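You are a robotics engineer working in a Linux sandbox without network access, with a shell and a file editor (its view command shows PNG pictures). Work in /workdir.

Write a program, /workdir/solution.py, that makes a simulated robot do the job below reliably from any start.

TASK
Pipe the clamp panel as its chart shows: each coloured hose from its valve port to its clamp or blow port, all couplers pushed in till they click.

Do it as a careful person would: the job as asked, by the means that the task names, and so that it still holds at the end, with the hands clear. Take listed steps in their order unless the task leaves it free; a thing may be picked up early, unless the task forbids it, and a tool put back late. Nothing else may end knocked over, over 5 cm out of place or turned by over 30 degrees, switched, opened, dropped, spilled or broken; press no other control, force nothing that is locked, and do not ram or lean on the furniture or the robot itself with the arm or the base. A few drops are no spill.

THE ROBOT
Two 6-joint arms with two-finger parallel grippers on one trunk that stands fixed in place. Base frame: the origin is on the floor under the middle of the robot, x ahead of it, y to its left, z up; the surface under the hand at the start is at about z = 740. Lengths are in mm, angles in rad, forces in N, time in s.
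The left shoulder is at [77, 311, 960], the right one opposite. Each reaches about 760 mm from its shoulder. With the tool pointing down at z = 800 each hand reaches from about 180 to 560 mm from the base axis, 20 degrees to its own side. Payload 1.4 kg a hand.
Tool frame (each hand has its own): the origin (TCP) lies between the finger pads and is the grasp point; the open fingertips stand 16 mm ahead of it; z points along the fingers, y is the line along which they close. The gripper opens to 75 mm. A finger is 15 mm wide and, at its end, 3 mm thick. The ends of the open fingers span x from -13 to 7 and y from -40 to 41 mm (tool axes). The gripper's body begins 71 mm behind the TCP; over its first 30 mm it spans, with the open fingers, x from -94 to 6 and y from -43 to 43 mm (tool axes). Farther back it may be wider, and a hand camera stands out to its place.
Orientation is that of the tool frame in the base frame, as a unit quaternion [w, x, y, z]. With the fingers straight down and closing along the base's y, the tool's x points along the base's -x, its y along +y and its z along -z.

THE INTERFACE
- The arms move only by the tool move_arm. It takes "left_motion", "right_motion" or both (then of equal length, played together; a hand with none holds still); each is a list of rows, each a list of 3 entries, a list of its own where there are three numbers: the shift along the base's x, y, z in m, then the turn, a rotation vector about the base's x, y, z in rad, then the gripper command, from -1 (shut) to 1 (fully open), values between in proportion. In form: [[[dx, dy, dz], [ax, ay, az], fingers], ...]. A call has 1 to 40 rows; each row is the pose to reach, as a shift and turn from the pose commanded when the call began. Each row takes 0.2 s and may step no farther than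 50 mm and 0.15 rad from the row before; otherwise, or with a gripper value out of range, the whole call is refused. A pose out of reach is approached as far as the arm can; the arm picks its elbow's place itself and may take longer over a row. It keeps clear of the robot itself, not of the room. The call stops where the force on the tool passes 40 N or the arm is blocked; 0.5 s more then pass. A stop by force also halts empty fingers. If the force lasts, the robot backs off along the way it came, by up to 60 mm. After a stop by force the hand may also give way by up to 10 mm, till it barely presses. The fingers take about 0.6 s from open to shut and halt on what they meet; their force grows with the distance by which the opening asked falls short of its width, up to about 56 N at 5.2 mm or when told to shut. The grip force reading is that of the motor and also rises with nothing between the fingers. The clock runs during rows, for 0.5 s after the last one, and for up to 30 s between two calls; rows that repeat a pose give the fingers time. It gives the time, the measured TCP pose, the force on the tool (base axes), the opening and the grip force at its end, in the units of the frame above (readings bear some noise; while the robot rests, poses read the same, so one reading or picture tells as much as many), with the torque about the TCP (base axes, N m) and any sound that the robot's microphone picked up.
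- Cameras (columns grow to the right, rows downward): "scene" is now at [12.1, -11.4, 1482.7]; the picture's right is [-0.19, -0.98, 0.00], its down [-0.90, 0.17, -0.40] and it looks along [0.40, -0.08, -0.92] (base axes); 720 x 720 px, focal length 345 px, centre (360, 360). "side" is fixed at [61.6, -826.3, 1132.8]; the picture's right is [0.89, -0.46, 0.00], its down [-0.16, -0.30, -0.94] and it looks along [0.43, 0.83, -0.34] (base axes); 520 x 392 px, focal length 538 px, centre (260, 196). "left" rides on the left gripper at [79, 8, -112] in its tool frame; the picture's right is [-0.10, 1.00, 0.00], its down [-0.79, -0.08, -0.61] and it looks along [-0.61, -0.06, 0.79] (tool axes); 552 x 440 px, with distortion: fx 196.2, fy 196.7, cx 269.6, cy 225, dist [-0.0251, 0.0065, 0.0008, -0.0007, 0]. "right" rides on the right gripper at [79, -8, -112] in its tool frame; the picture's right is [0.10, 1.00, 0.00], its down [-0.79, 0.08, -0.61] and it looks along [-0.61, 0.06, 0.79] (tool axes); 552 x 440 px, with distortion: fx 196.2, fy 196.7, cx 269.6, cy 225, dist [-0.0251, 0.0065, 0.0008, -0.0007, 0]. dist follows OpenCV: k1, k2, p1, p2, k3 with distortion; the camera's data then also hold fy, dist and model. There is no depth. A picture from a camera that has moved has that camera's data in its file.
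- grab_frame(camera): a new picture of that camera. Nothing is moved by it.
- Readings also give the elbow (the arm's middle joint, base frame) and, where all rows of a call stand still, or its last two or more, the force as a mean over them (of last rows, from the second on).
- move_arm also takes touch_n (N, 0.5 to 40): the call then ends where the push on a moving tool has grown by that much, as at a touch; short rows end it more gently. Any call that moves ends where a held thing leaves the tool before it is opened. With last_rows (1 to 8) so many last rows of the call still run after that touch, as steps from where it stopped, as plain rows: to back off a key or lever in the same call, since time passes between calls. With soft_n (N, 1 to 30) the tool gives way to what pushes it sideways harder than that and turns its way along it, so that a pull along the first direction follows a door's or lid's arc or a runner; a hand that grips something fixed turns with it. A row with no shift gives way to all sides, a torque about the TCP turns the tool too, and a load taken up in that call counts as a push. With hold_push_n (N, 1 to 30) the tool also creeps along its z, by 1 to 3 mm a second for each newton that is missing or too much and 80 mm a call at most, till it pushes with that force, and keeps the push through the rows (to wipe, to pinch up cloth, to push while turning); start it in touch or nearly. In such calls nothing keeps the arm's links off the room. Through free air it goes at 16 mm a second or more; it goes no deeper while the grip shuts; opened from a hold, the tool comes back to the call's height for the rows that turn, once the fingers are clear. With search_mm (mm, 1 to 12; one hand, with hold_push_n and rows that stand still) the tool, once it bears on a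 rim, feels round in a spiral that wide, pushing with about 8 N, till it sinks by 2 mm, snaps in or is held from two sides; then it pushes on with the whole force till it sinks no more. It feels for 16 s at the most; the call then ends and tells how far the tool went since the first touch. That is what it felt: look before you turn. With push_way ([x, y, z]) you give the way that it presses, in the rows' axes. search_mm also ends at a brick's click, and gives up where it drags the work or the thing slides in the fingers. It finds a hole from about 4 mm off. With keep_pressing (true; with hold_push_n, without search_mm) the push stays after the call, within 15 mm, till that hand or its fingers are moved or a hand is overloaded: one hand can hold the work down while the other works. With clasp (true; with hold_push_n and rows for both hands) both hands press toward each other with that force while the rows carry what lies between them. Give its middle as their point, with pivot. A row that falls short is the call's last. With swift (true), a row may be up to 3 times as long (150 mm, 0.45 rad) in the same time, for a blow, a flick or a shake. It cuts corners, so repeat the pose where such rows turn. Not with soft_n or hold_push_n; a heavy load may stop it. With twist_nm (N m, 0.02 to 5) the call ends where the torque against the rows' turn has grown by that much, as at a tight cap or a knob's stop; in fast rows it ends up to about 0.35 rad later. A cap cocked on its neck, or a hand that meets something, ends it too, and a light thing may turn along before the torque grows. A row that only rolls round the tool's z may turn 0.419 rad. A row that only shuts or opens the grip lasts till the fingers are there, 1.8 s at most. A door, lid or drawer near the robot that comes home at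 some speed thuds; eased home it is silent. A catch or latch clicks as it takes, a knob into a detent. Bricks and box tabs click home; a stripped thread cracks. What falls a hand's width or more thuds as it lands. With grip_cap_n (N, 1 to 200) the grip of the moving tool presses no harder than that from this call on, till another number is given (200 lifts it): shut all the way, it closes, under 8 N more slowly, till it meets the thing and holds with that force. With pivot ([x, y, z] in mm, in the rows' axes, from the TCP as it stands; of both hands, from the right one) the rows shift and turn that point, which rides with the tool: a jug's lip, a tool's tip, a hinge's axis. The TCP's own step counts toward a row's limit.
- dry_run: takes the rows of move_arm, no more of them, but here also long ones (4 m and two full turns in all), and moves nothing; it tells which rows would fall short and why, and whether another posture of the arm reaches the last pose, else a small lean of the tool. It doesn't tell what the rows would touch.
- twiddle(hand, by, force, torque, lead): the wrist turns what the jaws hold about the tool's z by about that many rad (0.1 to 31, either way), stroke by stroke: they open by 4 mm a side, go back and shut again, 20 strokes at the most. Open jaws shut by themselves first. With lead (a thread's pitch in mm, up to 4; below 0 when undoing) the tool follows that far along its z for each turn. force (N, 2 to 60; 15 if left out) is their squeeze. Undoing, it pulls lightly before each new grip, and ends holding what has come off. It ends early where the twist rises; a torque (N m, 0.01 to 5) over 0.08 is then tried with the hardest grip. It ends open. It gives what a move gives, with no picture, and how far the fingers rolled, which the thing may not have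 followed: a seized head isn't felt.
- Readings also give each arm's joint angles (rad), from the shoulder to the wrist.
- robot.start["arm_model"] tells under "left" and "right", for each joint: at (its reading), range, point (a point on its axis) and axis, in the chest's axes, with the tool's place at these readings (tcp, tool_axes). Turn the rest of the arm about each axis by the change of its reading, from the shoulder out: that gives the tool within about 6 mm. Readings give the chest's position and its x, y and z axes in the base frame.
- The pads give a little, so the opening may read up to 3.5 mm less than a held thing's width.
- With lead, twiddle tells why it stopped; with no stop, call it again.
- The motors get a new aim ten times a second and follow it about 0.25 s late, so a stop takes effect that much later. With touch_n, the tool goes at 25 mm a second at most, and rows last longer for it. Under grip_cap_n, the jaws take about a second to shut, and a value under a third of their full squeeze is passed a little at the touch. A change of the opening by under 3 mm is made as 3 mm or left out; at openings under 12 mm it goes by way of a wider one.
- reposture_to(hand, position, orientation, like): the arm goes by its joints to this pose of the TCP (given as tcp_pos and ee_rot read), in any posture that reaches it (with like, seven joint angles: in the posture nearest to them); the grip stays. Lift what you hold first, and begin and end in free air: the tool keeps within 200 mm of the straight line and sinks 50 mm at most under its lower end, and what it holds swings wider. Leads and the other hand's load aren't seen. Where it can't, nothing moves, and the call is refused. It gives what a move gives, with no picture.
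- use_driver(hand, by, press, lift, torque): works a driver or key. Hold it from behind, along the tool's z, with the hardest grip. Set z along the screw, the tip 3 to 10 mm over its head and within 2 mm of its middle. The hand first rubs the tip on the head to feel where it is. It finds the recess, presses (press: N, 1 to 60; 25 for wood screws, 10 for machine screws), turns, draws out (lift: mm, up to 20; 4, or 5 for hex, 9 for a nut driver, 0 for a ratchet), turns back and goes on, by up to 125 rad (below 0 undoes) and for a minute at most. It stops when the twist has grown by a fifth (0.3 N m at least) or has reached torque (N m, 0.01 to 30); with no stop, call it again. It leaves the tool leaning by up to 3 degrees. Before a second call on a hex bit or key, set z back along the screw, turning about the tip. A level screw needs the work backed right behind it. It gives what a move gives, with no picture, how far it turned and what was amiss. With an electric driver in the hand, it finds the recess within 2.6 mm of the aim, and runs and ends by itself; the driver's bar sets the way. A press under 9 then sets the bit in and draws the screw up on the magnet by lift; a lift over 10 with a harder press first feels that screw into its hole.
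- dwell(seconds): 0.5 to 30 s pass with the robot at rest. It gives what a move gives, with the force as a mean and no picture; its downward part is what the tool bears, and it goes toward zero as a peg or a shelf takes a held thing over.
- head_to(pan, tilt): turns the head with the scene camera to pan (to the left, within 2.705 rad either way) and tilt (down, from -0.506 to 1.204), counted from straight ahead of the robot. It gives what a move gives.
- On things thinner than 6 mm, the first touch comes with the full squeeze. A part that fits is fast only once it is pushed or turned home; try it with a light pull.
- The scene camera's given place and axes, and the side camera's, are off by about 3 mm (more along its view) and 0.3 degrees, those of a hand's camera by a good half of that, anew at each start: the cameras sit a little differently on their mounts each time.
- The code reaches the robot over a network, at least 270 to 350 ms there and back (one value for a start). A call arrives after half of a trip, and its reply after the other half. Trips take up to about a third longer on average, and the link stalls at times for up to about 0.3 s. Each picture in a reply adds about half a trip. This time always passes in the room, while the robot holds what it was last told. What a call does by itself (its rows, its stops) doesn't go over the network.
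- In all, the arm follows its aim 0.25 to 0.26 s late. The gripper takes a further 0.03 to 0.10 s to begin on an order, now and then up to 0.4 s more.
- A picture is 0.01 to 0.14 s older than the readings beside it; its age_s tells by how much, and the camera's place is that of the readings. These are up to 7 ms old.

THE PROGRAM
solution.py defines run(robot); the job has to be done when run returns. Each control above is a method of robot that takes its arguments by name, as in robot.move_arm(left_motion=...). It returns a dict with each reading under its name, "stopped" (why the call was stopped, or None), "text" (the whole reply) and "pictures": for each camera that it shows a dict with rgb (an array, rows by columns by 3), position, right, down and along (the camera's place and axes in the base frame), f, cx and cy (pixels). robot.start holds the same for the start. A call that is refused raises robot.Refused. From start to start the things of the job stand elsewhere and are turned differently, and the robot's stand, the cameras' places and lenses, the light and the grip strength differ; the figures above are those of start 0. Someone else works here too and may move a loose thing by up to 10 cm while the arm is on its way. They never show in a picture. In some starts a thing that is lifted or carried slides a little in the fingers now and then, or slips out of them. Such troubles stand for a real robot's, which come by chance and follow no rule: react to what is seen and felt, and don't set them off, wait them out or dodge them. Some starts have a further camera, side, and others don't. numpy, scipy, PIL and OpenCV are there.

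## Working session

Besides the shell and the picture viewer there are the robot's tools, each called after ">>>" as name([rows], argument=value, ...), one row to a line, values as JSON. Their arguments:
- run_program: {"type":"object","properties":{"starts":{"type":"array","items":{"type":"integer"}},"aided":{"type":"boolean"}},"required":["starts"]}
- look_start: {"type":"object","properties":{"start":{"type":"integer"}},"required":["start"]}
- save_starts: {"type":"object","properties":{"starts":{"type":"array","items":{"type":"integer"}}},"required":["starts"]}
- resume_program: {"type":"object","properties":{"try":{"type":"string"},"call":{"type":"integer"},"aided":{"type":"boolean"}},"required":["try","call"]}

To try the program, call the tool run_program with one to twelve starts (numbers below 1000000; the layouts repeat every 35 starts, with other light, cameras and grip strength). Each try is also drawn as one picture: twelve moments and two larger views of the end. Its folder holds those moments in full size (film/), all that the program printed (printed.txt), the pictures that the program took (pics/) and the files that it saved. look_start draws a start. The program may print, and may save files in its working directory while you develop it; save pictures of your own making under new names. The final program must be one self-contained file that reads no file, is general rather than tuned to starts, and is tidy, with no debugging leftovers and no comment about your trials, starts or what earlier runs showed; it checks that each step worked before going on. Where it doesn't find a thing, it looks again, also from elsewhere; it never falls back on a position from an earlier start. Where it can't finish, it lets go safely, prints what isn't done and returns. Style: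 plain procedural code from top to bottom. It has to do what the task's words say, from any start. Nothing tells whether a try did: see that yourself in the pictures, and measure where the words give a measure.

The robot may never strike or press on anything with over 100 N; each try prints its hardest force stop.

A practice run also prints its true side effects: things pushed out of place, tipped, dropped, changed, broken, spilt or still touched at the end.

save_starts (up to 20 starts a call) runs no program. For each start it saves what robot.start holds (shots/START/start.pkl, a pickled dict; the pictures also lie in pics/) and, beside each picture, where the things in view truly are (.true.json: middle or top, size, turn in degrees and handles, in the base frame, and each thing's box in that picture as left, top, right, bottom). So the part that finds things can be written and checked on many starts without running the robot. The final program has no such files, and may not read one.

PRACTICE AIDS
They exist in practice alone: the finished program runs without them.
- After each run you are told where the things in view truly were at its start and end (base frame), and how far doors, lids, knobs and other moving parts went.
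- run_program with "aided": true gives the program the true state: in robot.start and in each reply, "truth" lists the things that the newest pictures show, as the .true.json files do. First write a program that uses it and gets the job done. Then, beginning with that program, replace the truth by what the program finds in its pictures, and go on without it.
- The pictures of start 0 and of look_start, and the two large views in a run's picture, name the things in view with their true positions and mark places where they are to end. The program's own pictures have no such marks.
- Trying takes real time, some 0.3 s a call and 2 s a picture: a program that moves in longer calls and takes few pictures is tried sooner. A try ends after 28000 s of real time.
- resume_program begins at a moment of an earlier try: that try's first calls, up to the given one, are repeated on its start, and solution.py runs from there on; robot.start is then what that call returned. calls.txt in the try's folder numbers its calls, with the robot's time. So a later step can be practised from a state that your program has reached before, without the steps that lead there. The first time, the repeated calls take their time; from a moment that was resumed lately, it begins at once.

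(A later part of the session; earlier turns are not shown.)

```bash
cd /workdir; wc -l src/*; cat src/a_head.py src/b_arm.py
```

```text
  135 src/a_head.py
  200 src/b_arm.py
  198 src/c_cam.py
  126 src/d_move.py
  135 src/e_look.py
  391 src/f_see.py
  471 src/g_job.py
  141 src/z_dev.py
 1797 total
"""Pipe the clamp panel: five hoses, each from its valve port to its clamp or blow port.

The hoses are fitted from the middle outward, so that every port can be reached from its free side.
The panel's lettering and ports serve as landmarks by which the arms and cameras are calibrated.
Lengths are in mm. A pose is a pair (position, rotation matrix) in the base frame. A coupler's pose
has its origin at the tip of the nipple and its z toward the hose.
"""
from contextlib import suppress

import cv2
import numpy as np
from scipy.optimize import least_squares, linear_sum_assignment
from scipy.spatial.distance import cdist
from scipy.spatial.transform import Rotation

HANDS = ("left", "right")
SIDE = {"left": 1.0, "right": -1.0}
OTHER = {"left": "right", "right": "left"}
AHEAD, LEFT, UP = np.eye(3)
DEGREE = np.pi / 180
TABLE_Z = 740.0
RANDOM = np.random.default_rng(0)

# The panel in its own frame: origin on the table under its middle, x to the valve block, y to the left.
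PLATE_Z = 8.0
VALVE_PORTS = np.array([(70.0, y, 48.0) for y in (90, 45, 0, -45, -90)])
CLAMP_PORTS = np.array([(-70.0, y, 48.0) for y in (112, 58, 0, -58, -112)])
LAMPS = np.array([(103.4, y, 37.6) for y in VALVE_PORTS[:, 1]])
PLATE = ((-125, -150, 0), (125, 150, PLATE_Z))
BLOW_BLOCK = ((-83, -12, 8), (-57, 12, 40))
BLOCKS = ([((53, -115, 8), (87, 115, 40))]
          + [((87, y - 12, 8), (112, y + 12, 37)) for y in VALVE_PORTS[:, 1]]
          + [((-85, y - 10, 8), (-55, y + 10, 40)) for y in (112, 58, -58, -112)]
          + [((-82, y - 17, 8), (-58, y + 17, 36)) for y in (85, -85)]
          + [((-81, y - 4, 12), (-59, y + 4, 35)) for y in (145, -145)])
# White lettering on the plate: text, left and right y, top and bottom x, stroke width.
LETTERING = [("1", 96.7, 83.3, 39.8, 20.0, 3.8), ("2", 52.3, 38.6, 39.9, 20.1, 3.6),
             ("3", 7.2, -6.6, 39.2, 19.4, 3.6), ("4", -37.6, -52.9, 39.3, 19.5, 3.6),
             ("5", -82.6, -96.5, 39.7, 19.9, 3.6),
             ("A", 120.1, 104.4, -27.1, -44.1, 3.3), ("B", 65.6, 50.7, -27.2, -44.2, 3.3),
             ("A", -49.9, -65.5, -27.0, -44.0, 3.3), ("B", -104.3, -119.2, -27.2, -44.2, 3.3),
             ("LEFT", 131.1, 97.5, -102.4, -112.0, 2.0), ("CLAMP", 92.8, 44.6, -102.4, -112.0, 2.0),
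             ("BLOW", 21.3, -21.0, -106.0, -115.9, 2.0),
             ("RIGHT", -44.7, -83.1, -102.6, -111.7, 2.0), ("CLAMP", -87.4, -131.6, -102.6, -111.7, 2.0)]
# The chart leans back behind the panel; its own y runs to the left and its z up the sheet.
CHART = (np.array([226.0, 0.0, 12.0]), Rotation.from_euler("y", 30, degrees=True).as_matrix())
# Where its lines leave the five valve ports, and where they arrive at the five clamp and blow ports.
CHART_LINE_ENDS = np.array([[(0, y, 198) for y in (116, 58, 0, -58, -116)], [(0, y, 98) for y in (161, 83, 0, -83, -161)]])


# ---------------------------------------------------------------- geometry

def unit(v):
    v = np.asarray(v, float)
    return v / np.maximum(np.linalg.norm(v, axis=-1, keepdims=True), 1e-9)


def length(v):
    return np.linalg.norm(v, axis=-1)


def dot(a, b):
    return (a * b).sum(-1)


def times(amounts, vector):
    return np.asarray(amounts, float)[..., None] * vector


def bearing(v):
    return np.arctan2(v[..., 1], v[..., 0])


def level(angle):
    """The level unit vector with this bearing."""
    return times(np.cos(angle), AHEAD) + times(np.sin(angle), LEFT)


def turn(vector):
    return Rotation.from_rotvec(vector).as_matrix()


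def turn_between(start, end):
    return Rotation.from_matrix(end @ start.swapaxes(-1, -2)).as_rotvec()


def to_base(pose, points):
    return np.einsum("...ij,...j->...i", pose[1], np.asarray(points, float)) + pose[0]


def to_local(pose, points):
    return (np.asarray(points, float) - pose[0]) @ pose[1]


def compose(a, b):
    return to_base(a, b[0]), a[1] @ b[1]


def inverse(pose):
    back = pose[1].swapaxes(-1, -2)
    return to_base((0.0, back), -pose[0]), back


def shifted(pose, shift):
    return pose[0] + shift, pose[1]


def nudged(pose, step):
    """The pose shifted by step[:3] and turned about its own origin by step[3:]."""
    return pose[0] + step[..., :3], turn(step[..., 3:]) @ pose[1]


def step_between(start, end):
    return np.concatenate([end[0] - start[0], turn_between(start[1], end[1])], -1)


def coupler_pose(tip, axis):
    """The pose of a coupler with this tip and this direction toward its hose."""
    axis = unit(axis)
    across = unit(np.cross(UP + 1e-3 * AHEAD, axis))
    return np.asarray(tip, float), np.stack([np.cross(across, axis), across, axis], -1)


def combinations(*ranges):
    return [column.ravel() for column in np.meshgrid(*ranges, indexing="ij")]


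def box_corners(box):
    return np.stack(combinations(*np.array(box, float).T), -1)


def ring(centre, radius, corners):
    return centre + radius * level(np.arange(corners) * 2 * np.pi / corners)


# ---------------------------------------------------------------- the arms and their calibration

UPPER_ARM, FOREARM, ELBOW_CRANK, WRIST_LINK = 264.0, 252.3, 0.240, 73.9
WRIST_IN_TOOL = np.array([-44.0, 0.0, -166.5])
WEIGHT_IN_TOOL = np.array([-35.0, 0.0, -115.0])
JOINT_RANGE = np.array([(-2.0, -1.536, 0.0, -1.536, -1.536, -2.059), (2.0, 2.059, 3.054, 1.536, 1.536, 2.059)])
JOINT_STIFFNESS = np.array([240.0, 220.0, 240.0, 10.5, 10.5, 10.5])
# The trim says how the true robot differs from its readings. It holds the shift and turn of the base,
# then five rows of six for each arm: joint offsets, sag per mm of lever, backlash under the hand's
# weight, play left by the last long move, and the shift and turn of the camera on its mount.
OFFSET, SAG, BACKLASH, PLAY, MOUNT = range(5)
ARM_TRIM = np.array([[0.0, -0.018, 0.012, 0.0, 0.0, 0.0],
                     [0.0, 4.5e-5, 1e-5, 4e-5, 4e-5, 4e-5],
                     [0.0, 0.0, 0.0, 0.002, 0.004, 0.003],
                     [0.0] * 6,
                     [0.0] * 6])
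ARM_DOUBT = np.array([[0.02, 0.02, 0.02, 0.04, 0.03, 0.05],
                      [1e-7, 2e-5, 2e-5, 6e-5, 6e-5, 6e-5],
                      [1e-5, 1e-5, 1e-5, 0.002, 0.002, 0.002],
                      [0.0015, 0.0005, 0.0005, 0.002, 0.002, 0.002],
                      [1.5, 1.5, 2.0, 0.003, 0.003, 0.003]])
FIRST_TRIM = np.r_[np.zeros(4), ARM_TRIM.ravel(), ARM_TRIM.ravel()]
FIRST_DOUBT = np.r_[5.0, 5.0, 1.5, 0.006, ARM_DOUBT.ravel(), ARM_DOUBT.ravel()]
TRIM_ROWS = {hand: 4 + 30 * k + np.arange(30).reshape(5, 6) for k, hand in enumerate(HANDS)}


def shoulder(hand):
    return np.array([60.0, 300.0 * SIDE[hand], 960.0])


def tool_axes(heading, lean):
    """The tool's axes with the fingers leaning out from straight down toward a heading."""
    return turn(times(heading, UP)) @ turn(times(np.pi - lean, LEFT))


def linkage(hand, joints):
    """The tool's pose, a point on each joint's axis, and those axes."""
    swing, lift, elbow, pitch, yaw, roll = np.moveaxis(joints, -1, 0)
    out, across = level(swing), level(swing + np.pi / 2)
    slope = lift + elbow + pitch
    upper, lower, link, hinge = (times(np.sin(angle), out) + times(np.cos(angle), UP)
                                 for angle in (lift, lift + elbow - ELBOW_CRANK, slope, slope - np.pi / 2))
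    z = times(np.cos(yaw), link) + times(np.sin(yaw), across)
    x = -times(np.cos(roll), hinge) - times(np.sin(roll), np.cross(z, hinge))
    axes = np.stack([x, np.cross(z, x), z], -1)
    spans = [0 * out, 20 * out, UPPER_ARM * upper, FOREARM * lower, WRIST_LINK * link, 0 * out]
    points = shoulder(hand) + np.cumsum(np.stack(spans, -2), -2)
    return (points[..., 5, :] - axes @ WRIST_IN_TOOL, axes), points, np.stack([0 * out + UP, across, across, across, hinge, z], -2)


def solve_joints(hand, pose):
    """The joint angles for a pose of the tool; beyond reach the elbow is straight."""
    wrist = to_base(pose, WRIST_IN_TOOL) - shoulder(hand)
    x, z = pose[1][..., 0], pose[1][..., 2]
    swing = bearing(wrist)
    out = level(swing)
    slope = np.arctan2(dot(z, out), z[..., 2]) % (2 * np.pi)
    far, high = dot(wrist, out) - 20 - WRIST_LINK * np.sin(slope), wrist[..., 2] - WRIST_LINK * np.cos(slope)
    bend = np.arccos(np.clip((far ** 2 + high ** 2 - UPPER_ARM ** 2 - FOREARM ** 2) / (2 * UPPER_ARM * FOREARM), -1, 1))
    lift = np.arctan2(far, high) - np.arctan2(FOREARM * np.sin(bend), UPPER_ARM + FOREARM * np.cos(bend))
    unrolled = times(np.cos(slope), out) - times(np.sin(slope), UP)
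    return np.stack([swing, lift, bend + ELBOW_CRANK, slope - lift - bend - ELBOW_CRANK,
                     np.arcsin(np.clip(dot(z, level(swing + np.pi / 2)), -1, 1)),
                     np.arctan2(dot(np.cross(unrolled, x), z), dot(unrolled, x))], -1)


def leeway(joints):
    """How far the joints are from their stops and from awkward postures, in rad."""
    stops = np.minimum(joints - JOINT_RANGE[0], JOINT_RANGE[1] - joints).min(-1)
    return np.minimum.reduce([stops, joints[..., 2] - 0.55, 2.8 - joints[..., 2], 1.35 - abs(joints[..., 4])])


def levers(hand, joints, point):
    """The lever about each joint of a downward force at a point of the tool."""
    pose, points, axes = linkage(hand, joints)
    return -np.cross(axes, to_base(pose, point)[..., None, :] - points)[..., 2]


def joint_errors(trim, hand, joints):
    rows, lever = trim[TRIM_ROWS[hand]], levers(hand, joints, WEIGHT_IN_TOOL)
    return rows[OFFSET] + rows[PLAY] + rows[SAG] * lever + rows[BACKLASH] * np.tanh(lever / 10)


def true_base(trim):
    return trim[:3], turn(trim[3] * UP)


def tool_at(trim, hand, joints):
    """Where the tool truly is when the joints read these angles."""
    return compose(true_base(trim), linkage(hand, joints + joint_errors(trim, hand, joints))[0])


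def joints_to(job, hand, pose):
    """What the joints have to read for the tool to be truly at this pose."""
    true = solve_joints(hand, compose(inverse(true_base(job["trim"])), pose))
    return true - joint_errors(job["trim"], hand, true - joint_errors(job["trim"], hand, true))


def read_pose(reply, hand):
    return np.array(reply[hand + "_tcp_pos"], float), Rotation.from_quat(np.roll(reply[hand + "_ee_rot"], -1)).as_matrix()


def joints_now(job, hand):
    return solve_joints(hand, read_pose(job["reply"], hand))


def tool_now(job, hand):
    return tool_at(job["trim"], hand, joints_now(job, hand))


# ---------------------------------------------------------------- keeping clear of things

ROBOT_BOXES = [((-90, -450, 798), (167, 450, 857)), ((-70, -50, 850), (40, 50, 1600))]
PANEL_BOXES = ([((-2000, -2000, -500), (2000, 2000, 0)), PLATE, BLOW_BLOCK] + BLOCKS
               + [(port - (10, 10, 9), port + (10, 10, 0)) for port in np.r_[VALVE_PORTS, CLAMP_PORTS]])
# The chart's foot, and the neighbouring work with its own chart.
BENCH_BOXES = [((218, -205, 0), (400, 205, 14)), ((-90, -470, 0), (50, -425, 22)),
               ((-200, -900, 0), (200, -490, 130)), ((200, -900, 0), (500, -500, 330))]
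CHART_BOXES = [((-2, -218, 0), (15, 218, 313))]
# A finger's outline as x, z and thickness in the tool's frame.
FINGER = np.array([(7, 16, 3), (-10, 16, 3), (7, 0, 5.5), (-22, 0, 5.5), (7, -20, 10), (-40, -20, 10),
                   (7, -42, 18), (-57, -42, 18), (7, -70, 26), (-94, -62, 26)], float)


def gripper_balls(hand, gap):
    """Balls (x, y, z, radius) that fill the gripper, in the tool's frame."""
    balls = []
    for z in (14.5, 8, 0, -9, -19, -31, -45, -60):
        radius = np.interp(-z, -FINGER[::2, 1], FINGER[::2, 2]) / 2
        back = np.interp(-z, -FINGER[1::2, 1], FINGER[1::2, 0])
        balls += [(x, side * (gap / 2 + radius), z, radius)
                  for side in (-1, 1) for x in np.linspace(7 - radius, back + 1.3 * radius, 3)]
    balls += [(-89, side * (gap / 2 + 8), -65, 5) for side in (-1, 1)]
    balls += [(x, y, -80, 11) for x in (-85, -58, -30, -3) for y in (-34, 0, 34)]
    balls += [(-82, 0, -105, 18)] + [(-44, 0, z, 31) for z in (-110, -140, -170, -195)]
    balls += [(x, 0, -127, 8) for x in (5, 25, 45, 65)] + [(92, 9 * SIDE[hand], -124, 19)]
    return np.array(balls, float)


def arm_balls(job, hand, joints, gap):
    """Centres and radii of balls that fill an arm, for a list of postures."""
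    base = true_base(job["trim"])
    pose, points, axes = linkage(hand, joints + joint_errors(job["trim"], hand, joints))
    balls = gripper_balls(hand, gap)
    limbs = [(points[:, 4] + reach * axes[:, 4], 33) for reach in (35, 68)]
    limbs += [(points[:, 3] + reach * axes[:, 3], 36) for reach in (-15, 15)] + [(points[:, 3] + 45 * axes[:, 4], 30)]
    limbs += [(points[:, k] + part * (points[:, k + 1] - points[:, k]), 45) for k in (1, 2) for part in (0, 0.2, 0.4, 0.6, 0.8)]
    centres = np.concatenate([balls[:, :3] @ pose[1].swapaxes(1, 2) + pose[0][:, None], np.stack([c for c, _ in limbs], 1)], 1)
    return centres @ base[1].T + base[0], np.r_[balls[:, 3], [radius for _, radius in limbs]]


def box_distance(points, boxes):
    """Distance of points from the nearest box, below zero inside one."""
    coordinates = np.ascontiguousarray(np.moveaxis(points, -1, 0), np.float32)
    nearest = np.full(points.shape[:-1], np.inf, np.float32)
    for low, high in np.array(boxes, np.float32):
        beyond = [np.maximum(a - c, c - b) for a, b, c in zip(low, high, coordinates)]
        outside = np.sqrt(sum(np.maximum(b, 0) ** 2 for b in beyond))
        nearest = np.minimum(nearest, outside + np.minimum(np.maximum.reduce(beyond), 0))
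    return nearest


def bench_distance(job, points):
    local = to_local(job["panel"], points)
    return np.minimum(box_distance(local, PANEL_BOXES + BENCH_BOXES), box_distance(to_local(CHART, local), CHART_BOXES))


def hose_line(first, second):
    """Points along a hose that bends freely between two couplers."""
    ends = [to_base(end, 44 * UP) for end in (first, second)]
    t = np.linspace(0, 1, 24)[:, None]
    lines = [(1 - t) ** 2 * (1 + 2 * t) * ends[0] + t ** 2 * (3 - 2 * t) * ends[1]
             + pull * t * (1 - t) * ((1 - t) * first[1][:, 2] + t * second[1][:, 2]) for pull in range(150, 600, 10)]
    return min(lines, key=lambda line: abs(length(np.diff(line, axis=0)).sum() - 232))


def hose_balls(job, spared=None):
    """Balls along the couplers that are known to be somewhere, and along the hoses that stand up."""
    balls = [np.zeros((1, 4))]
    for colour, ends in job["ends"].items():
        if colour != spared:
            balls += [np.c_[to_base(end, times((8, 21, 34), UP)), (5, 8, 9)] for end in ends]
            if len(ends) == 2 and ends[0][1][2, 2] > 0.9:
                balls.append(np.c_[hose_line(*ends), np.full(24, 3.0)])
    return np.concatenate(balls)


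def clearance(job, hand, joints, gap, spared=None, other_arm=True):
    """The least distance from anything for each of a list of postures; one hose may be left out."""
    centres, radii = arm_balls(job, hand, np.atleast_2d(joints), gap)
    things = hose_balls(job, spared)
    if other_arm:
        other = OTHER[hand]
        places, sizes = arm_balls(job, other, joints_now(job, other)[None], job["reply"][other + "_finger_gap"])
        things = np.r_[things, np.c_[places[0], sizes + 8]]
    room = np.minimum(bench_distance(job, centres), box_distance(to_local(true_base(job["trim"]), centres), ROBOT_BOXES))
    room = np.minimum(room, [(cdist(posture, things[:, :3]) - things[:, 3]).min(1) for posture in centres])
    return (room - radii).min(1)
```

```bash
cd /workdir; cat src/c_cam.py src/d_move.py src/e_look.py
```

```text
# ---------------------------------------------------------------- pictures

def make_view(picture):
    """An undistorted picture with its camera matrix and the camera's pose as it was read."""
    matrix = np.array([[picture["f"], 0, picture["cx"]], [0, picture.get("fy", picture["f"]), picture["cy"]], [0, 0, 1.0]])
    rgb = np.asarray(picture["rgb"], np.float32)
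    if picture.get("dist") is not None:
        maps = cv2.initUndistortRectifyMap(matrix, np.asarray(picture["dist"], float), None, matrix,
                                           rgb.shape[1::-1], cv2.CV_32FC1)
        rgb = np.clip(cv2.remap(rgb, maps[0], maps[1], cv2.INTER_CUBIC, borderMode=cv2.BORDER_REPLICATE), 0, 255)
    axes = Rotation.from_matrix(np.array([picture["right"], picture["down"], picture["along"]], float).T).as_matrix()
    return {"rgb": rgb, "matrix": matrix, "pose": (np.array(picture["position"], float), axes),
            "hidden": np.zeros(rgb.shape[:2], bool)}


def project(view, points, pose=None):
    """Pixels (column, row) of points in the base frame."""
    local = to_local(pose or view["pose"], points)
    return local[..., :2] / np.maximum(local[..., 2:], 5.0) * view["matrix"].diagonal()[:2] + view["matrix"][:2, 2]


def rays(view, pixels):
    flat = (np.asarray(pixels, float) - view["matrix"][:2, 2]) / view["matrix"].diagonal()[:2]
    return unit(np.concatenate([flat, np.ones_like(flat[..., :1])], -1) @ view["pose"][1].T)


def sample(image, pixels):
    """Bilinear samples at a two-dimensional array of pixels."""
    return cv2.remap(image, pixels.astype(np.float32), None, cv2.INTER_LINEAR, borderMode=cv2.BORDER_REPLICATE)


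def warmth(rgb):
    return (rgb[..., 0] - rgb[..., 2]) / (rgb[..., 0] + rgb[..., 2] + 40)


def fill_hull(canvas, pixels, value):
    corners = np.round(np.clip(pixels, -2e4, 2e4) * 16).astype(np.int32)
    cv2.fillConvexPoly(canvas, cv2.convexHull(corners), value, cv2.LINE_8, 4)


# ---------------------------------------------------------------- the panel as a landmark

def draw_lettering():
    """The plate's lettering at 4 px/mm, as the robot reads it."""
    sheet = np.zeros((1000, 1200), np.uint8)
    for text, left, right, top, bottom, stroke in LETTERING:
        strokes = np.zeros((300, 1200), np.uint8)
        cv2.putText(strokes, text, (20, 250), cv2.FONT_HERSHEY_SIMPLEX, 8, 255, 1)
        if text == "1":
            cv2.line(strokes, (62, 250), (150, 250), 255)
        rows, cols = np.nonzero(strokes)
        ys = np.interp(cols, (cols.min(), cols.max()), (left - stroke / 2, right + stroke / 2))
        xs = np.interp(rows, (rows.min(), rows.max()), (top - stroke / 2, bottom + stroke / 2))
        for x, y in zip(xs, ys):
            cv2.circle(sheet, (round((150 - y) * 64), round((125 - x) * 64)), round(stroke * 30), 255, -1, cv2.LINE_8, 4)
    return sheet


SHEET = draw_lettering()


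def draw_panel(view, panel):
    """What the camera should see of the panel: one picture of its lettering, one of its brass and lamps."""
    zoom = 4
    height, width = view["rgb"].shape[:2]
    matrix = np.array([[zoom, 0, (zoom - 1) / 2], [0, zoom, (zoom - 1) / 2], [0, 0, 1]]) @ view["matrix"]
    big = {"matrix": matrix, "pose": compose(inverse(panel), view["pose"])}
    eye, axes = big["pose"]
    warp = matrix @ axes.T @ np.c_[(0, -0.25, 0), (-0.25, 0, 0), np.array([125, 150, PLATE_Z]) - eye]
    letters = cv2.warpPerspective(SHEET, warp, (width * zoom, height * zoom))
    brass = np.zeros_like(letters)
    solids = [(box_corners(box), 0) for box in BLOCKS] + [(box_corners(BLOW_BLOCK), 255)]
    solids.sort(key=lambda solid: -np.linalg.norm(solid[0].mean(0) - eye))
    solids += [(np.r_[ring(lamp - UP, 2.8, 8), ring(lamp + UP, 2.0, 8)], 255) for lamp in LAMPS]
    for port in sorted(np.r_[VALVE_PORTS, CLAMP_PORTS], key=lambda port: -np.linalg.norm(port - eye)):
        nut = [ring(port - depth * UP, radius, 6) for depth, radius in ((7.4, 10.2), (1.8, 10.2), (0.4, 8.8))]
        solids += [(np.concatenate(nut), 255), (ring(port, 5.0, 16), 0)]
    for corners, value in solids:
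        if to_local(big["pose"], corners)[:, 2].max() > 5:
            fill_hull(letters, project(big, corners), 0)
            fill_hull(brass, project(big, corners), value)
    return [cv2.GaussianBlur(cv2.resize(layer, (width, height), interpolation=cv2.INTER_AREA).astype(np.float32), (0, 0), 0.7)
            for layer in (letters, brass)]


def match_marks(view, panel, reach):
    """For each mark in sight: its place, its expected pixel, its match at all shifts within reach, its firmness."""
    marks = [(0, ((bottom - 3, right - 3, PLATE_Z), (top + 3, left + 3, PLATE_Z))) for _, left, right, top, bottom, _ in LETTERING]
    marks += [(1, (port - (11, 10, 8), port + (11, 10, 0))) for port in np.r_[VALVE_PORTS, CLAMP_PORTS]]
    marks += [(1, (lamp - (5, 5, 1), lamp + (5, 5, 1))) for lamp in LAMPS]
    drawn = draw_panel(view, panel)
    layers = [np.pad(layer, reach, mode="edge") for layer in (view["rgb"].min(2), warmth(view["rgb"]))]
    matches = []
    for layer, box in marks:
        corners = to_base(panel, box_corners(box))
        pixels = project(view, corners)
        (left, top), (right, bottom) = np.floor(pixels.min(0) - 0.5).astype(int), np.ceil(pixels.max(0) + 1.5).astype(int)
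        if min(left, top) < 0 or right > drawn[0].shape[1] or bottom > drawn[0].shape[0]:
            continue
        patch = drawn[layer][top:bottom, left:right]
        if to_local(view["pose"], corners)[:, 2].min() < 20 or patch.std() < 12 or view["hidden"][top:bottom, left:right].mean() > 0.1:
            continue
        fit = cv2.matchTemplate(layers[layer][top:bottom + 2 * reach, left:right + 2 * reach], patch, cv2.TM_CCOEFF_NORMED)
        slopes = np.stack(np.gradient(patch)[::-1], -1).reshape(-1, 2)
        values, vectors = np.linalg.eigh(slopes.T @ slopes)
        noise = 0.25 + 0.006 * max(patch.shape)
        firmness = np.sqrt(np.maximum(values, 0) / values[1])[:, None] * vectors.T / noise
        matches.append((corners.mean(0), project(view, corners.mean(0)), fit, firmness))
    return matches


def pixel_jacobian(view, points):
    steps = np.diag([0.1] * 3 + [1e-3] * 3)
    return np.stack([(project(view, points, nudged(view["pose"], step)) - project(view, points)) / step.sum() for step in steps], -1)


def peak_near(fit, guess, radius):
    """The sub-pixel shift and the height of the peak of a match near a guessed shift, or None."""
    reach = len(fit) // 2
    col, row = np.clip(np.round(guess).astype(int) + reach, radius, 2 * reach - radius)
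    window = fit[row - radius:row + radius + 1, col - radius:col + radius + 1]
    i, j = np.unravel_index(window.argmax(), window.shape)
    if min(i, j) == 0 or max(i, j) == 2 * radius or window[i, j] < 0.65:
        return None
    w = window[i - 1:i + 2, j - 1:j + 2].astype(float)
    mixed = (w[0, 0] + w[2, 2] - w[0, 2] - w[2, 0]) / 4
    curve = np.array([[w[1, 0] + w[1, 2] - 2 * w[1, 1], mixed], [mixed, w[0, 1] + w[2, 1] - 2 * w[1, 1]]])
    offset = -np.linalg.solve(curve - 1e-4 * np.eye(2), [(w[1, 2] - w[1, 0]) / 2, (w[2, 1] - w[0, 1]) / 2])
    return np.array([col + j, row + i]) - radius - reach + np.clip(offset, -1, 1), w[1, 1]


def register(view, panel, spread):
    """Correct a view's camera pose by the panel's marks, given the covariance of that pose.

    Returns the information matrix of what the marks told, or None if too few of them agree.
    """
    prior = view["pose"]
    trial = dict(view)
    for reach in (32, 5, 4):
        matches = match_marks(trial, panel, reach)
        if len(matches) < 4:
            return None
        shifts = np.zeros((len(matches), 2))
        if reach > 5:
            guesses = RANDOM.multivariate_normal(np.zeros(6), spread, 12000) * RANDOM.uniform(0.5, 2.0, (12000, 1))
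            shifts = np.einsum("mij,gj->gmi", pixel_jacobian(trial, np.array([m[0] for m in matches])), guesses)
            cells = np.clip(np.round(shifts).astype(int) + reach, 0, 2 * reach)
            votes = sum(cv2.GaussianBlur(cv2.dilate(np.maximum(m[2], 0) ** 3, np.ones((3, 3))), (0, 0), 1.0)
                        [cells[:, k, 1], cells[:, k, 0]] for k, m in enumerate(matches))
            shifts = shifts[votes.argmax()]
        peaks = [(m, peak_near(m[2], shift, 4 if reach > 4 else 3)) for m, shift in zip(matches, shifts)]
        peaks = [(m[0], m[1] + peak[0], m[3] * min(1.0, 0.1 / max(1 - peak[1], 0.01))) for m, peak in peaks if peak]
        if len(peaks) < 4:
            return None
        points, pixels, weights = (np.array(column) for column in zip(*peaks))
        whiten = np.linalg.cholesky(np.linalg.inv(spread)).T

        def misfit(step):
            errors = project(view, points, nudged(prior, step)) - pixels
            return np.r_[np.einsum("mij,mj->mi", weights, errors).ravel(), whiten @ step]

        step = least_squares(misfit, step_between(prior, trial["pose"]), loss="soft_l1", x_scale="jac").x
        result = least_squares(misfit, step, loss="cauchy", f_scale=1.5, x_scale="jac")
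        trial["pose"] = nudged(prior, result.x)
    good = np.linalg.norm(project(trial, points) - pixels, axis=1) < 1.3
    view["dbg"] = (points, pixels, good, len(matches))  # DEV
    if good.sum() < max(4, 0.35 * len(matches)):
        return None
    view["pose"] = trial["pose"]
    rows = np.einsum("mij,mjk->mik", weights[good], pixel_jacobian(view, points[good])).reshape(-1, 6)
    return rows.T @ rows


def find_panel(view):
    """The panel's pose from a picture taken from above, or None."""
    xs, ys = np.arange(700, 60, -2.0), np.arange(450, -450, -2.0)
    grid = np.stack(np.broadcast_arrays(xs[:, None], ys[None, :], TABLE_Z + PLATE_Z), -1)
    top = sample(view["rgb"].min(2), project(view, grid))
    top = np.clip(top - cv2.morphologyEx(top, cv2.MORPH_OPEN, np.ones((9, 9))), 0, 80)
    best = (-1.0, None)
    for yaw in np.arange(-30, 30.1, 1.5):
        spin = cv2.getRotationMatrix2D((74.5, 62), yaw, 1.0)
        pattern = cv2.warpAffine(cv2.resize(SHEET, (150, 125), interpolation=cv2.INTER_AREA), spin, (150, 125))
        fit = cv2.matchTemplate(top, cv2.GaussianBlur(pattern.astype(np.float32), (0, 0), 1.0), cv2.TM_CCOEFF_NORMED)
        _, score, _, (col, row) = cv2.minMaxLoc(fit)
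        if score > best[0]:
            best = (score, (np.array([xs[row] - 124, ys[col] - 149, TABLE_Z]), turn(np.radians(yaw) * UP)))
    panel = best[1]
    lever = np.r_[np.cross(UP, view["pose"][0] - panel[0]), UP]
    spread = np.diag([4.0, 4.0, 0.01, 1e-5, 1e-5, 1e-5]) ** 2 + np.outer(lever, lever) * 0.02 ** 2
    trial = dict(view)
    if register(trial, panel, spread) is None:
        return None
    view["dbg"] = trial["dbg"]  # DEV
    place, axes = compose(view["pose"], compose(inverse(trial["pose"]), panel))
    return np.r_[place[:2], TABLE_Z], turn(np.arctan2(axes[1, 0], axes[0, 0]) * UP)

# ---------------------------------------------------------------- moving

def row_counts(hand, track):
    """How many full-speed rows each stretch of a joint track takes."""
    places, axes = linkage(hand, track)[0]
    steps = step_between((places[:-1], axes[:-1]), (places[1:], axes[1:]))
    return np.maximum.reduce([length(steps[:, :3]) / 42, length(steps[:, 3:]) / 0.13, abs(np.diff(track, axis=0)).max(1) / 0.16]) + 1e-6


def subdivide(corners, pieces):
    return np.concatenate([corners[:1]] + [np.linspace(a, b, pieces + 1)[1:] for a, b in zip(corners, corners[1:])])


def send(job, tracks):
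    """Play one row for each posture of equally long joint tracks."""
    count = len(next(iter(tracks.values())))
    for first in range(0, count, 40):
        motions = {}
        for hand, track in tracks.items():
            places, axes = linkage(hand, np.clip(track[first:first + 40], JOINT_RANGE[0] + 0.02, JOINT_RANGE[1] - 0.02))[0]
            motions[hand + "_motion"] = [[(step[:3] / 1000).tolist(), step[3:].tolist(), job["gap"][hand] / 37.5 - 1]
                                         for step in unwrapped(step_between(job["aim"][hand], (places, axes)))]
            job["aim"][hand] = (places[-1], axes[-1])
        job["reply"] = job["robot"].move_arm(**motions)
        if job["reply"]["stopped"] or "out of reach" in job["reply"]["text"]:
            job["aim"].update({hand: read_pose(job["reply"], hand) for hand in tracks})
            raise RuntimeError(job["reply"]["stopped"] or "a pose was out of reach")


def unwrapped(steps):
    """Steps whose rotation vectors run on smoothly past half a turn."""
    for before, step in zip(steps, steps[1:]):
        if length(step[3:] - before[3:]) > np.pi:
            step[3:] -= 2 * np.pi * unit(step[3:])
    return steps


def drive(job, routes, pace=1.0):
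    """Move one or both arms smoothly through lists of postures."""
    tracks = {hand: subdivide(np.array([solve_joints(hand, job["aim"][hand]), *route]), max(2, 40 // len(route)))
              for hand, route in routes.items()}
    marks = {hand: np.r_[0, np.cumsum(row_counts(hand, track))] for hand, track in tracks.items()}
    count = int(max(mark[-1] for mark in marks.values()) / pace) + 3
    speeds = np.minimum(3, np.minimum(np.arange(1, count + 1), np.arange(count, 0, -1)))
    parts = np.r_[np.cumsum(speeds) / speeds.sum(), 1.0]
    send(job, {hand: np.stack([np.interp(parts * marks[hand][-1], marks[hand], angles) for angles in track.T], -1)
               for hand, track in tracks.items()})


def straight(job, hand, start, end):
    """Postures along the straight way between two poses of the tool."""
    return joints_to(job, hand, nudged(start, times(np.linspace(0.125, 1, 8), step_between(start, end))))


def glide(job, hand, pose, pace=0.3):
    """Move the tool straight to a pose, keeping the lead that its aim has over it."""
    lead = np.clip(solve_joints(hand, job["aim"][hand]) - joints_now(job, hand), -0.03, 0.03)
    drive(job, {hand: straight(job, hand, tool_now(job, hand), pose) + lead}, pace)


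def settle(job, hand, pose, tolerance):
    """Glide to a pose and take up what the joints' friction leaves."""
    for _ in range(4):
        glide(job, hand, pose)
        if length(tool_now(job, hand)[0] - pose[0]) < tolerance:
            break


def set_gap(job, hand, gap):
    job["gap"][hand] = gap
    send(job, {hand: [solve_joints(hand, job["aim"][hand])] * 3})


def find_route(job, hand, goal):
    """Postures by which an arm gets to a goal with room all the way."""
    start, gap = joints_now(job, hand), max(job["gap"][hand], 15)
    nodes = [start, goal]
    for joints in (start, goal, (start + goal) / 2):
        place, axes = tool_at(job["trim"], hand, joints)
        shifts = np.r_[times((50, 110, 180), UP), RANDOM.uniform((-60, -40, 0), (90, 140, 200), (6, 3)) * (1, SIDE[hand], 1)]
        nodes += [node for node in joints_to(job, hand, (place + shifts, axes)) if leeway(node) > 0.03]
    room = clearance(job, hand, np.array(nodes), gap)
    stops = [k for k in range(2, len(nodes)) if room[k] > 20]
    cost = cdist(*[np.array(nodes) * (2, 2, 1.5, 1, 1, 0.7)] * 2) + 0.1
    routes = [(0, 1)] + [(0, a, 1) for a in stops] + [(0, a, b, 1) for a in stops for b in stops if a != b]
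    spare = {}

    def slack(a, b):
        if (a, b) not in spare:
            track = np.linspace(nodes[a], nodes[b], 6 + int(12 * cost[a, b]))
            places = linkage(hand, track)[0][0]
            needed = np.minimum.reduce([min(room[k], 22) - 2 + 0.1 * length(places - places[end]) for k, end in ((a, 0), (b, -1))])
            spare[a, b] = (clearance(job, hand, track, gap) - np.minimum(needed, 20)).min()
        return spare[a, b]

    routes.sort(key=lambda route: cost[route[:-1], route[1:]].sum())
    for allowance in (0, -12):
        for route in routes:
            if all(slack(a, b) >= allowance for a, b in zip(route, route[1:])):
                return [nodes[k] for k in route[1:]]
    raise RuntimeError(f"the {hand} arm has no clear way")


def loosen(job, hand):
    """After a long move the play in the joints is unknown again."""
    play = TRIM_ROWS[hand][PLAY]
    job["trim"][play] = job["doubt"][play] = job["doubt"][:, play] = 0.0
    job["doubt"][play, play] = ARM_DOUBT[PLAY] ** 2


def travel(job, hand, pose, pace=1.0):
    """Take the tool to a pose by a way that is clear of everything."""
    goal = joints_to(job, hand, pose)
    if abs(goal - joints_now(job, hand)).max() > 0.03:
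        drive(job, {hand: find_route(job, hand, goal)}, pace)
        loosen(job, hand)


def parked(hand):
    return np.array([290.0, 410.0 * SIDE[hand], 1010.0]), tool_axes(0.0, 0.2)


def park(job, hand):
    travel(job, hand, parked(hand))


# ---------------------------------------------------------------- looking

def screens(job):
    """What may stand in a camera's way: each tool's pose and gap, and balls that fill the rest of the arms."""
    tools, balls = [], []
    for hand in HANDS:
        gap = job["reply"][hand + "_finger_gap"]
        centres, radii = arm_balls(job, hand, joints_now(job, hand)[None], gap)
        tools.append((tool_now(job, hand), gap))
        balls.append(np.c_[centres[0], radii][to_local(tools[-1][0], centres[0])[:, 2] < -70])
    return tools, np.concatenate(balls)


def hidden_pixels(view, target=None):
    """The pixels that the arms cover; with a target, only by their parts in front of it."""
    tools, balls = view["screens"]
    eye = view["pose"][0]
    solids = []
    for tool, gap in tools:
        for side in (-1, 1):
            faces = [to_base(tool, np.c_[FINGER[:, 0], side * (gap / 2 + outer * FINGER[:, 2]), FINGER[:, 1]]) for outer in (0, 1)]
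            if target is None:
                in_front = True
            elif length(target - tool[0]) < 35:
                in_front = side * to_local(tool, eye)[1] > gap / 2
            else:
                in_front = length(faces[0] - eye).min() < length(target - eye)
            if in_front:
                solids += [np.r_[faces[0][k:k + 4], faces[1][k:k + 4]] for k in range(0, len(FINGER) - 2, 2)]
    far = length(balls[:, :3] - eye)
    balls = balls[(far > 70) & (far < (np.inf if target is None else length(target - eye)))]
    sight = unit(balls[:, :3] - eye)
    across = unit(np.cross(sight, view["pose"][1][:, 0]))
    solids += list(balls[:, None, :3] + balls[:, 3, None, None] * (ring(0, 1, 10)[:, :2] @ np.stack([across, np.cross(sight, across)], 1)))
    mask = np.zeros(view["rgb"].shape[:2], np.uint8)
    for corners in solids:
        if to_local(view["pose"], corners)[:, 2].min() > 5:
            fill_hull(mask, project(view, corners), 1)
    return mask


def camera_at(job, trim, hand, joints):
    return compose(tool_at(trim, hand, joints), nudged(job["mount"][hand], trim[TRIM_ROWS[hand][MOUNT]]))


def look(job, camera):
    """Take a picture. Where a hand's camera sees the panel, this also improves that arm's calibration."""
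    view = make_view(job["robot"].grab_frame(camera=camera)["pictures"][camera])
    view["screens"] = screens(job)
    if camera not in HANDS:
        view["pose"] = job["head"] or view["pose"]
        return view
    joints = solve_joints(camera, compose(view["pose"], inverse(job["mount"][camera])))
    view["pose"] = expected = camera_at(job, job["trim"], camera, joints)
    view["hidden"] = hidden_pixels(view)
    slopes = np.zeros((6, len(FIRST_TRIM)))
    for k in np.r_[:4, TRIM_ROWS[camera].ravel()]:
        change = 0.01 * FIRST_DOUBT[k] * np.eye(len(FIRST_TRIM))[k]
        slopes[:, k] = step_between(expected, camera_at(job, job["trim"] + change, camera, joints)) / change[k]
    spread = slopes @ job["doubt"] @ slopes.T + np.diag([0.5] * 3 + [0.0015] * 3) ** 2
    told = register(view, job["panel"], spread)
    view["sure"] = told is not None
    if view["sure"]:
        gain = job["doubt"] @ slopes.T @ np.linalg.inv(spread)
        job["trim"] += gain @ step_between(expected, view["pose"])
        job["doubt"] -= gain @ (spread - np.linalg.inv(np.linalg.inv(spread) + told)) @ gain.T
        job["doubt"] = (job["doubt"] + job["doubt"].T) / 2
        view["screens"] = screens(job)
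    view.update(joints=joints, expected=expected)  # DEV
    return view


def in_sight(job, hand, tools, points):
    """Whether points lie in the part of a hand's picture that its own gripper leaves free."""
    eyes, axes = compose(tools, job["mount"][hand])
    x, y, z = np.moveaxis((points - eyes[:, None]) @ axes, -1, 0)
    return (abs(x) < 1.1 * z) & (y > -0.9 * z) & (y < np.clip(abs(x) - 0.62 * z, -0.3 * z, 0.3 * z))


def viewpoint(job, hand, coupler, across, facing, shunned=()):
    """A free pose from which a hand sees a coupler from near by, across a given direction, and the panel too.

    With facing above zero it prefers to look against that direction. It keeps away from shunned camera places.
    """
    count = 8000
    targets = to_base(coupler, times((2, 18, 34), UP))
    sight = unit(level(RANDOM.uniform(-np.pi, np.pi, count)) - times(np.tan(RANDOM.uniform(0.35, 1.4, count)), UP))
    far = RANDOM.uniform(130, 300, count)
    within = unit(np.c_[RANDOM.uniform(-1.0, 1.0, count), RANDOM.uniform(-0.8, 0.1, count), np.ones(count)])
    axes = turn(times(RANDOM.uniform(-np.pi, np.pi, count), sight)) @ turn(np.pi * unit(sight + within))
    eyes = targets[1] - times(far, sight)
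    tools = compose((eyes, axes), inverse(job["mount"][hand]))
    joints = joints_to(job, hand, tools)
    marks = in_sight(job, hand, tools, to_base(job["panel"], np.r_[VALVE_PORTS, CLAMP_PORTS] - 20 * UP)).sum(1)
    worth = (length(np.cross(sight, across)) * length(np.cross(sight, coupler[1][:, 2])) ** 2 * (2 + np.minimum(marks, 6))
             * (1 - facing * dot(sight, across)) / far / (6 + length(joints - joints_now(job, hand))))
    for eye in shunned:
        worth *= np.interp(length(sight - unit(targets[1] - eye)), (0.1, 0.6), (0.05, 1))
    usable = np.flatnonzero((leeway(joints) > 0.1) & in_sight(job, hand, tools, targets).all(1))
    other = OTHER[hand]
    places, sizes = arm_balls(job, other, joints_now(job, other)[None], job["reply"][other + "_finger_gap"])
    things = np.r_[hose_balls(job), np.c_[places[0], sizes]]
    things = things[cdist(things[:, :3], targets).min(1) > 18]
    for target, loss in zip(targets, (0.25, 0.5, 0.7)):
        back = unit(eyes[usable] - target)
        along = np.maximum(back @ (things[:, :3] - target).T, 0)
        miss = np.sqrt(np.maximum(length(things[:, :3] - target) ** 2 - along ** 2, 0)) - things[:, 3] - 0.1 * along
        worth[usable] *= np.interp(miss.min(1), (2, 10), (loss, 1))
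        worth[usable] *= np.where(bench_distance(job, target + times(np.arange(12, 100, 8)[:, None], back)).min(0) < 0, loss, 1)
    between = targets[0] + np.linspace(0.1, 0.9, 12)[:, None, None] * (eyes[usable] - targets[0])
    usable = usable[box_distance(between, ROBOT_BOXES).min(0) > 4]
    for batch in np.array_split(usable[np.argsort(-worth[usable])], len(usable) // 60 + 1):
        for k in batch[clearance(job, hand, joints[batch], job["gap"][hand]) > 32] if len(batch) else ():
            return tools[0][k], tools[1][k]
    raise RuntimeError(f"the {hand} hand finds no place to look from")


def pose_by_panel(job, hand, x, y, z, heading, lean):
    """A pose given for the left hand in the panel's frame and in degrees; for the right hand it is mirrored."""
    return compose(job["panel"], (np.array([x, y * SIDE[hand], z]), tool_axes(heading * SIDE[hand] * DEGREE, lean * DEGREE)))


def calibrate(job, hand):
    """Look at the panel from several postures."""
    sure = 0
    for place in [(20, 110, 190, -30, 5), (-20, 150, 110, 0, -25), (30, -40, 130, -10, 5), (50, 80, 130, -115, 15),
                  (0, 40, 140, -70, 35), (0, 120, 220, -60, 0), (60, 0, 200, 0, 0)]:
        if sure < 5:
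            travel(job, hand, pose_by_panel(job, hand, *place))
            sure += look(job, hand)["sure"]
    park(job, hand)
    if sure < 3:
        raise RuntimeError(f"the {hand} hand's camera doesn't find the panel")
```

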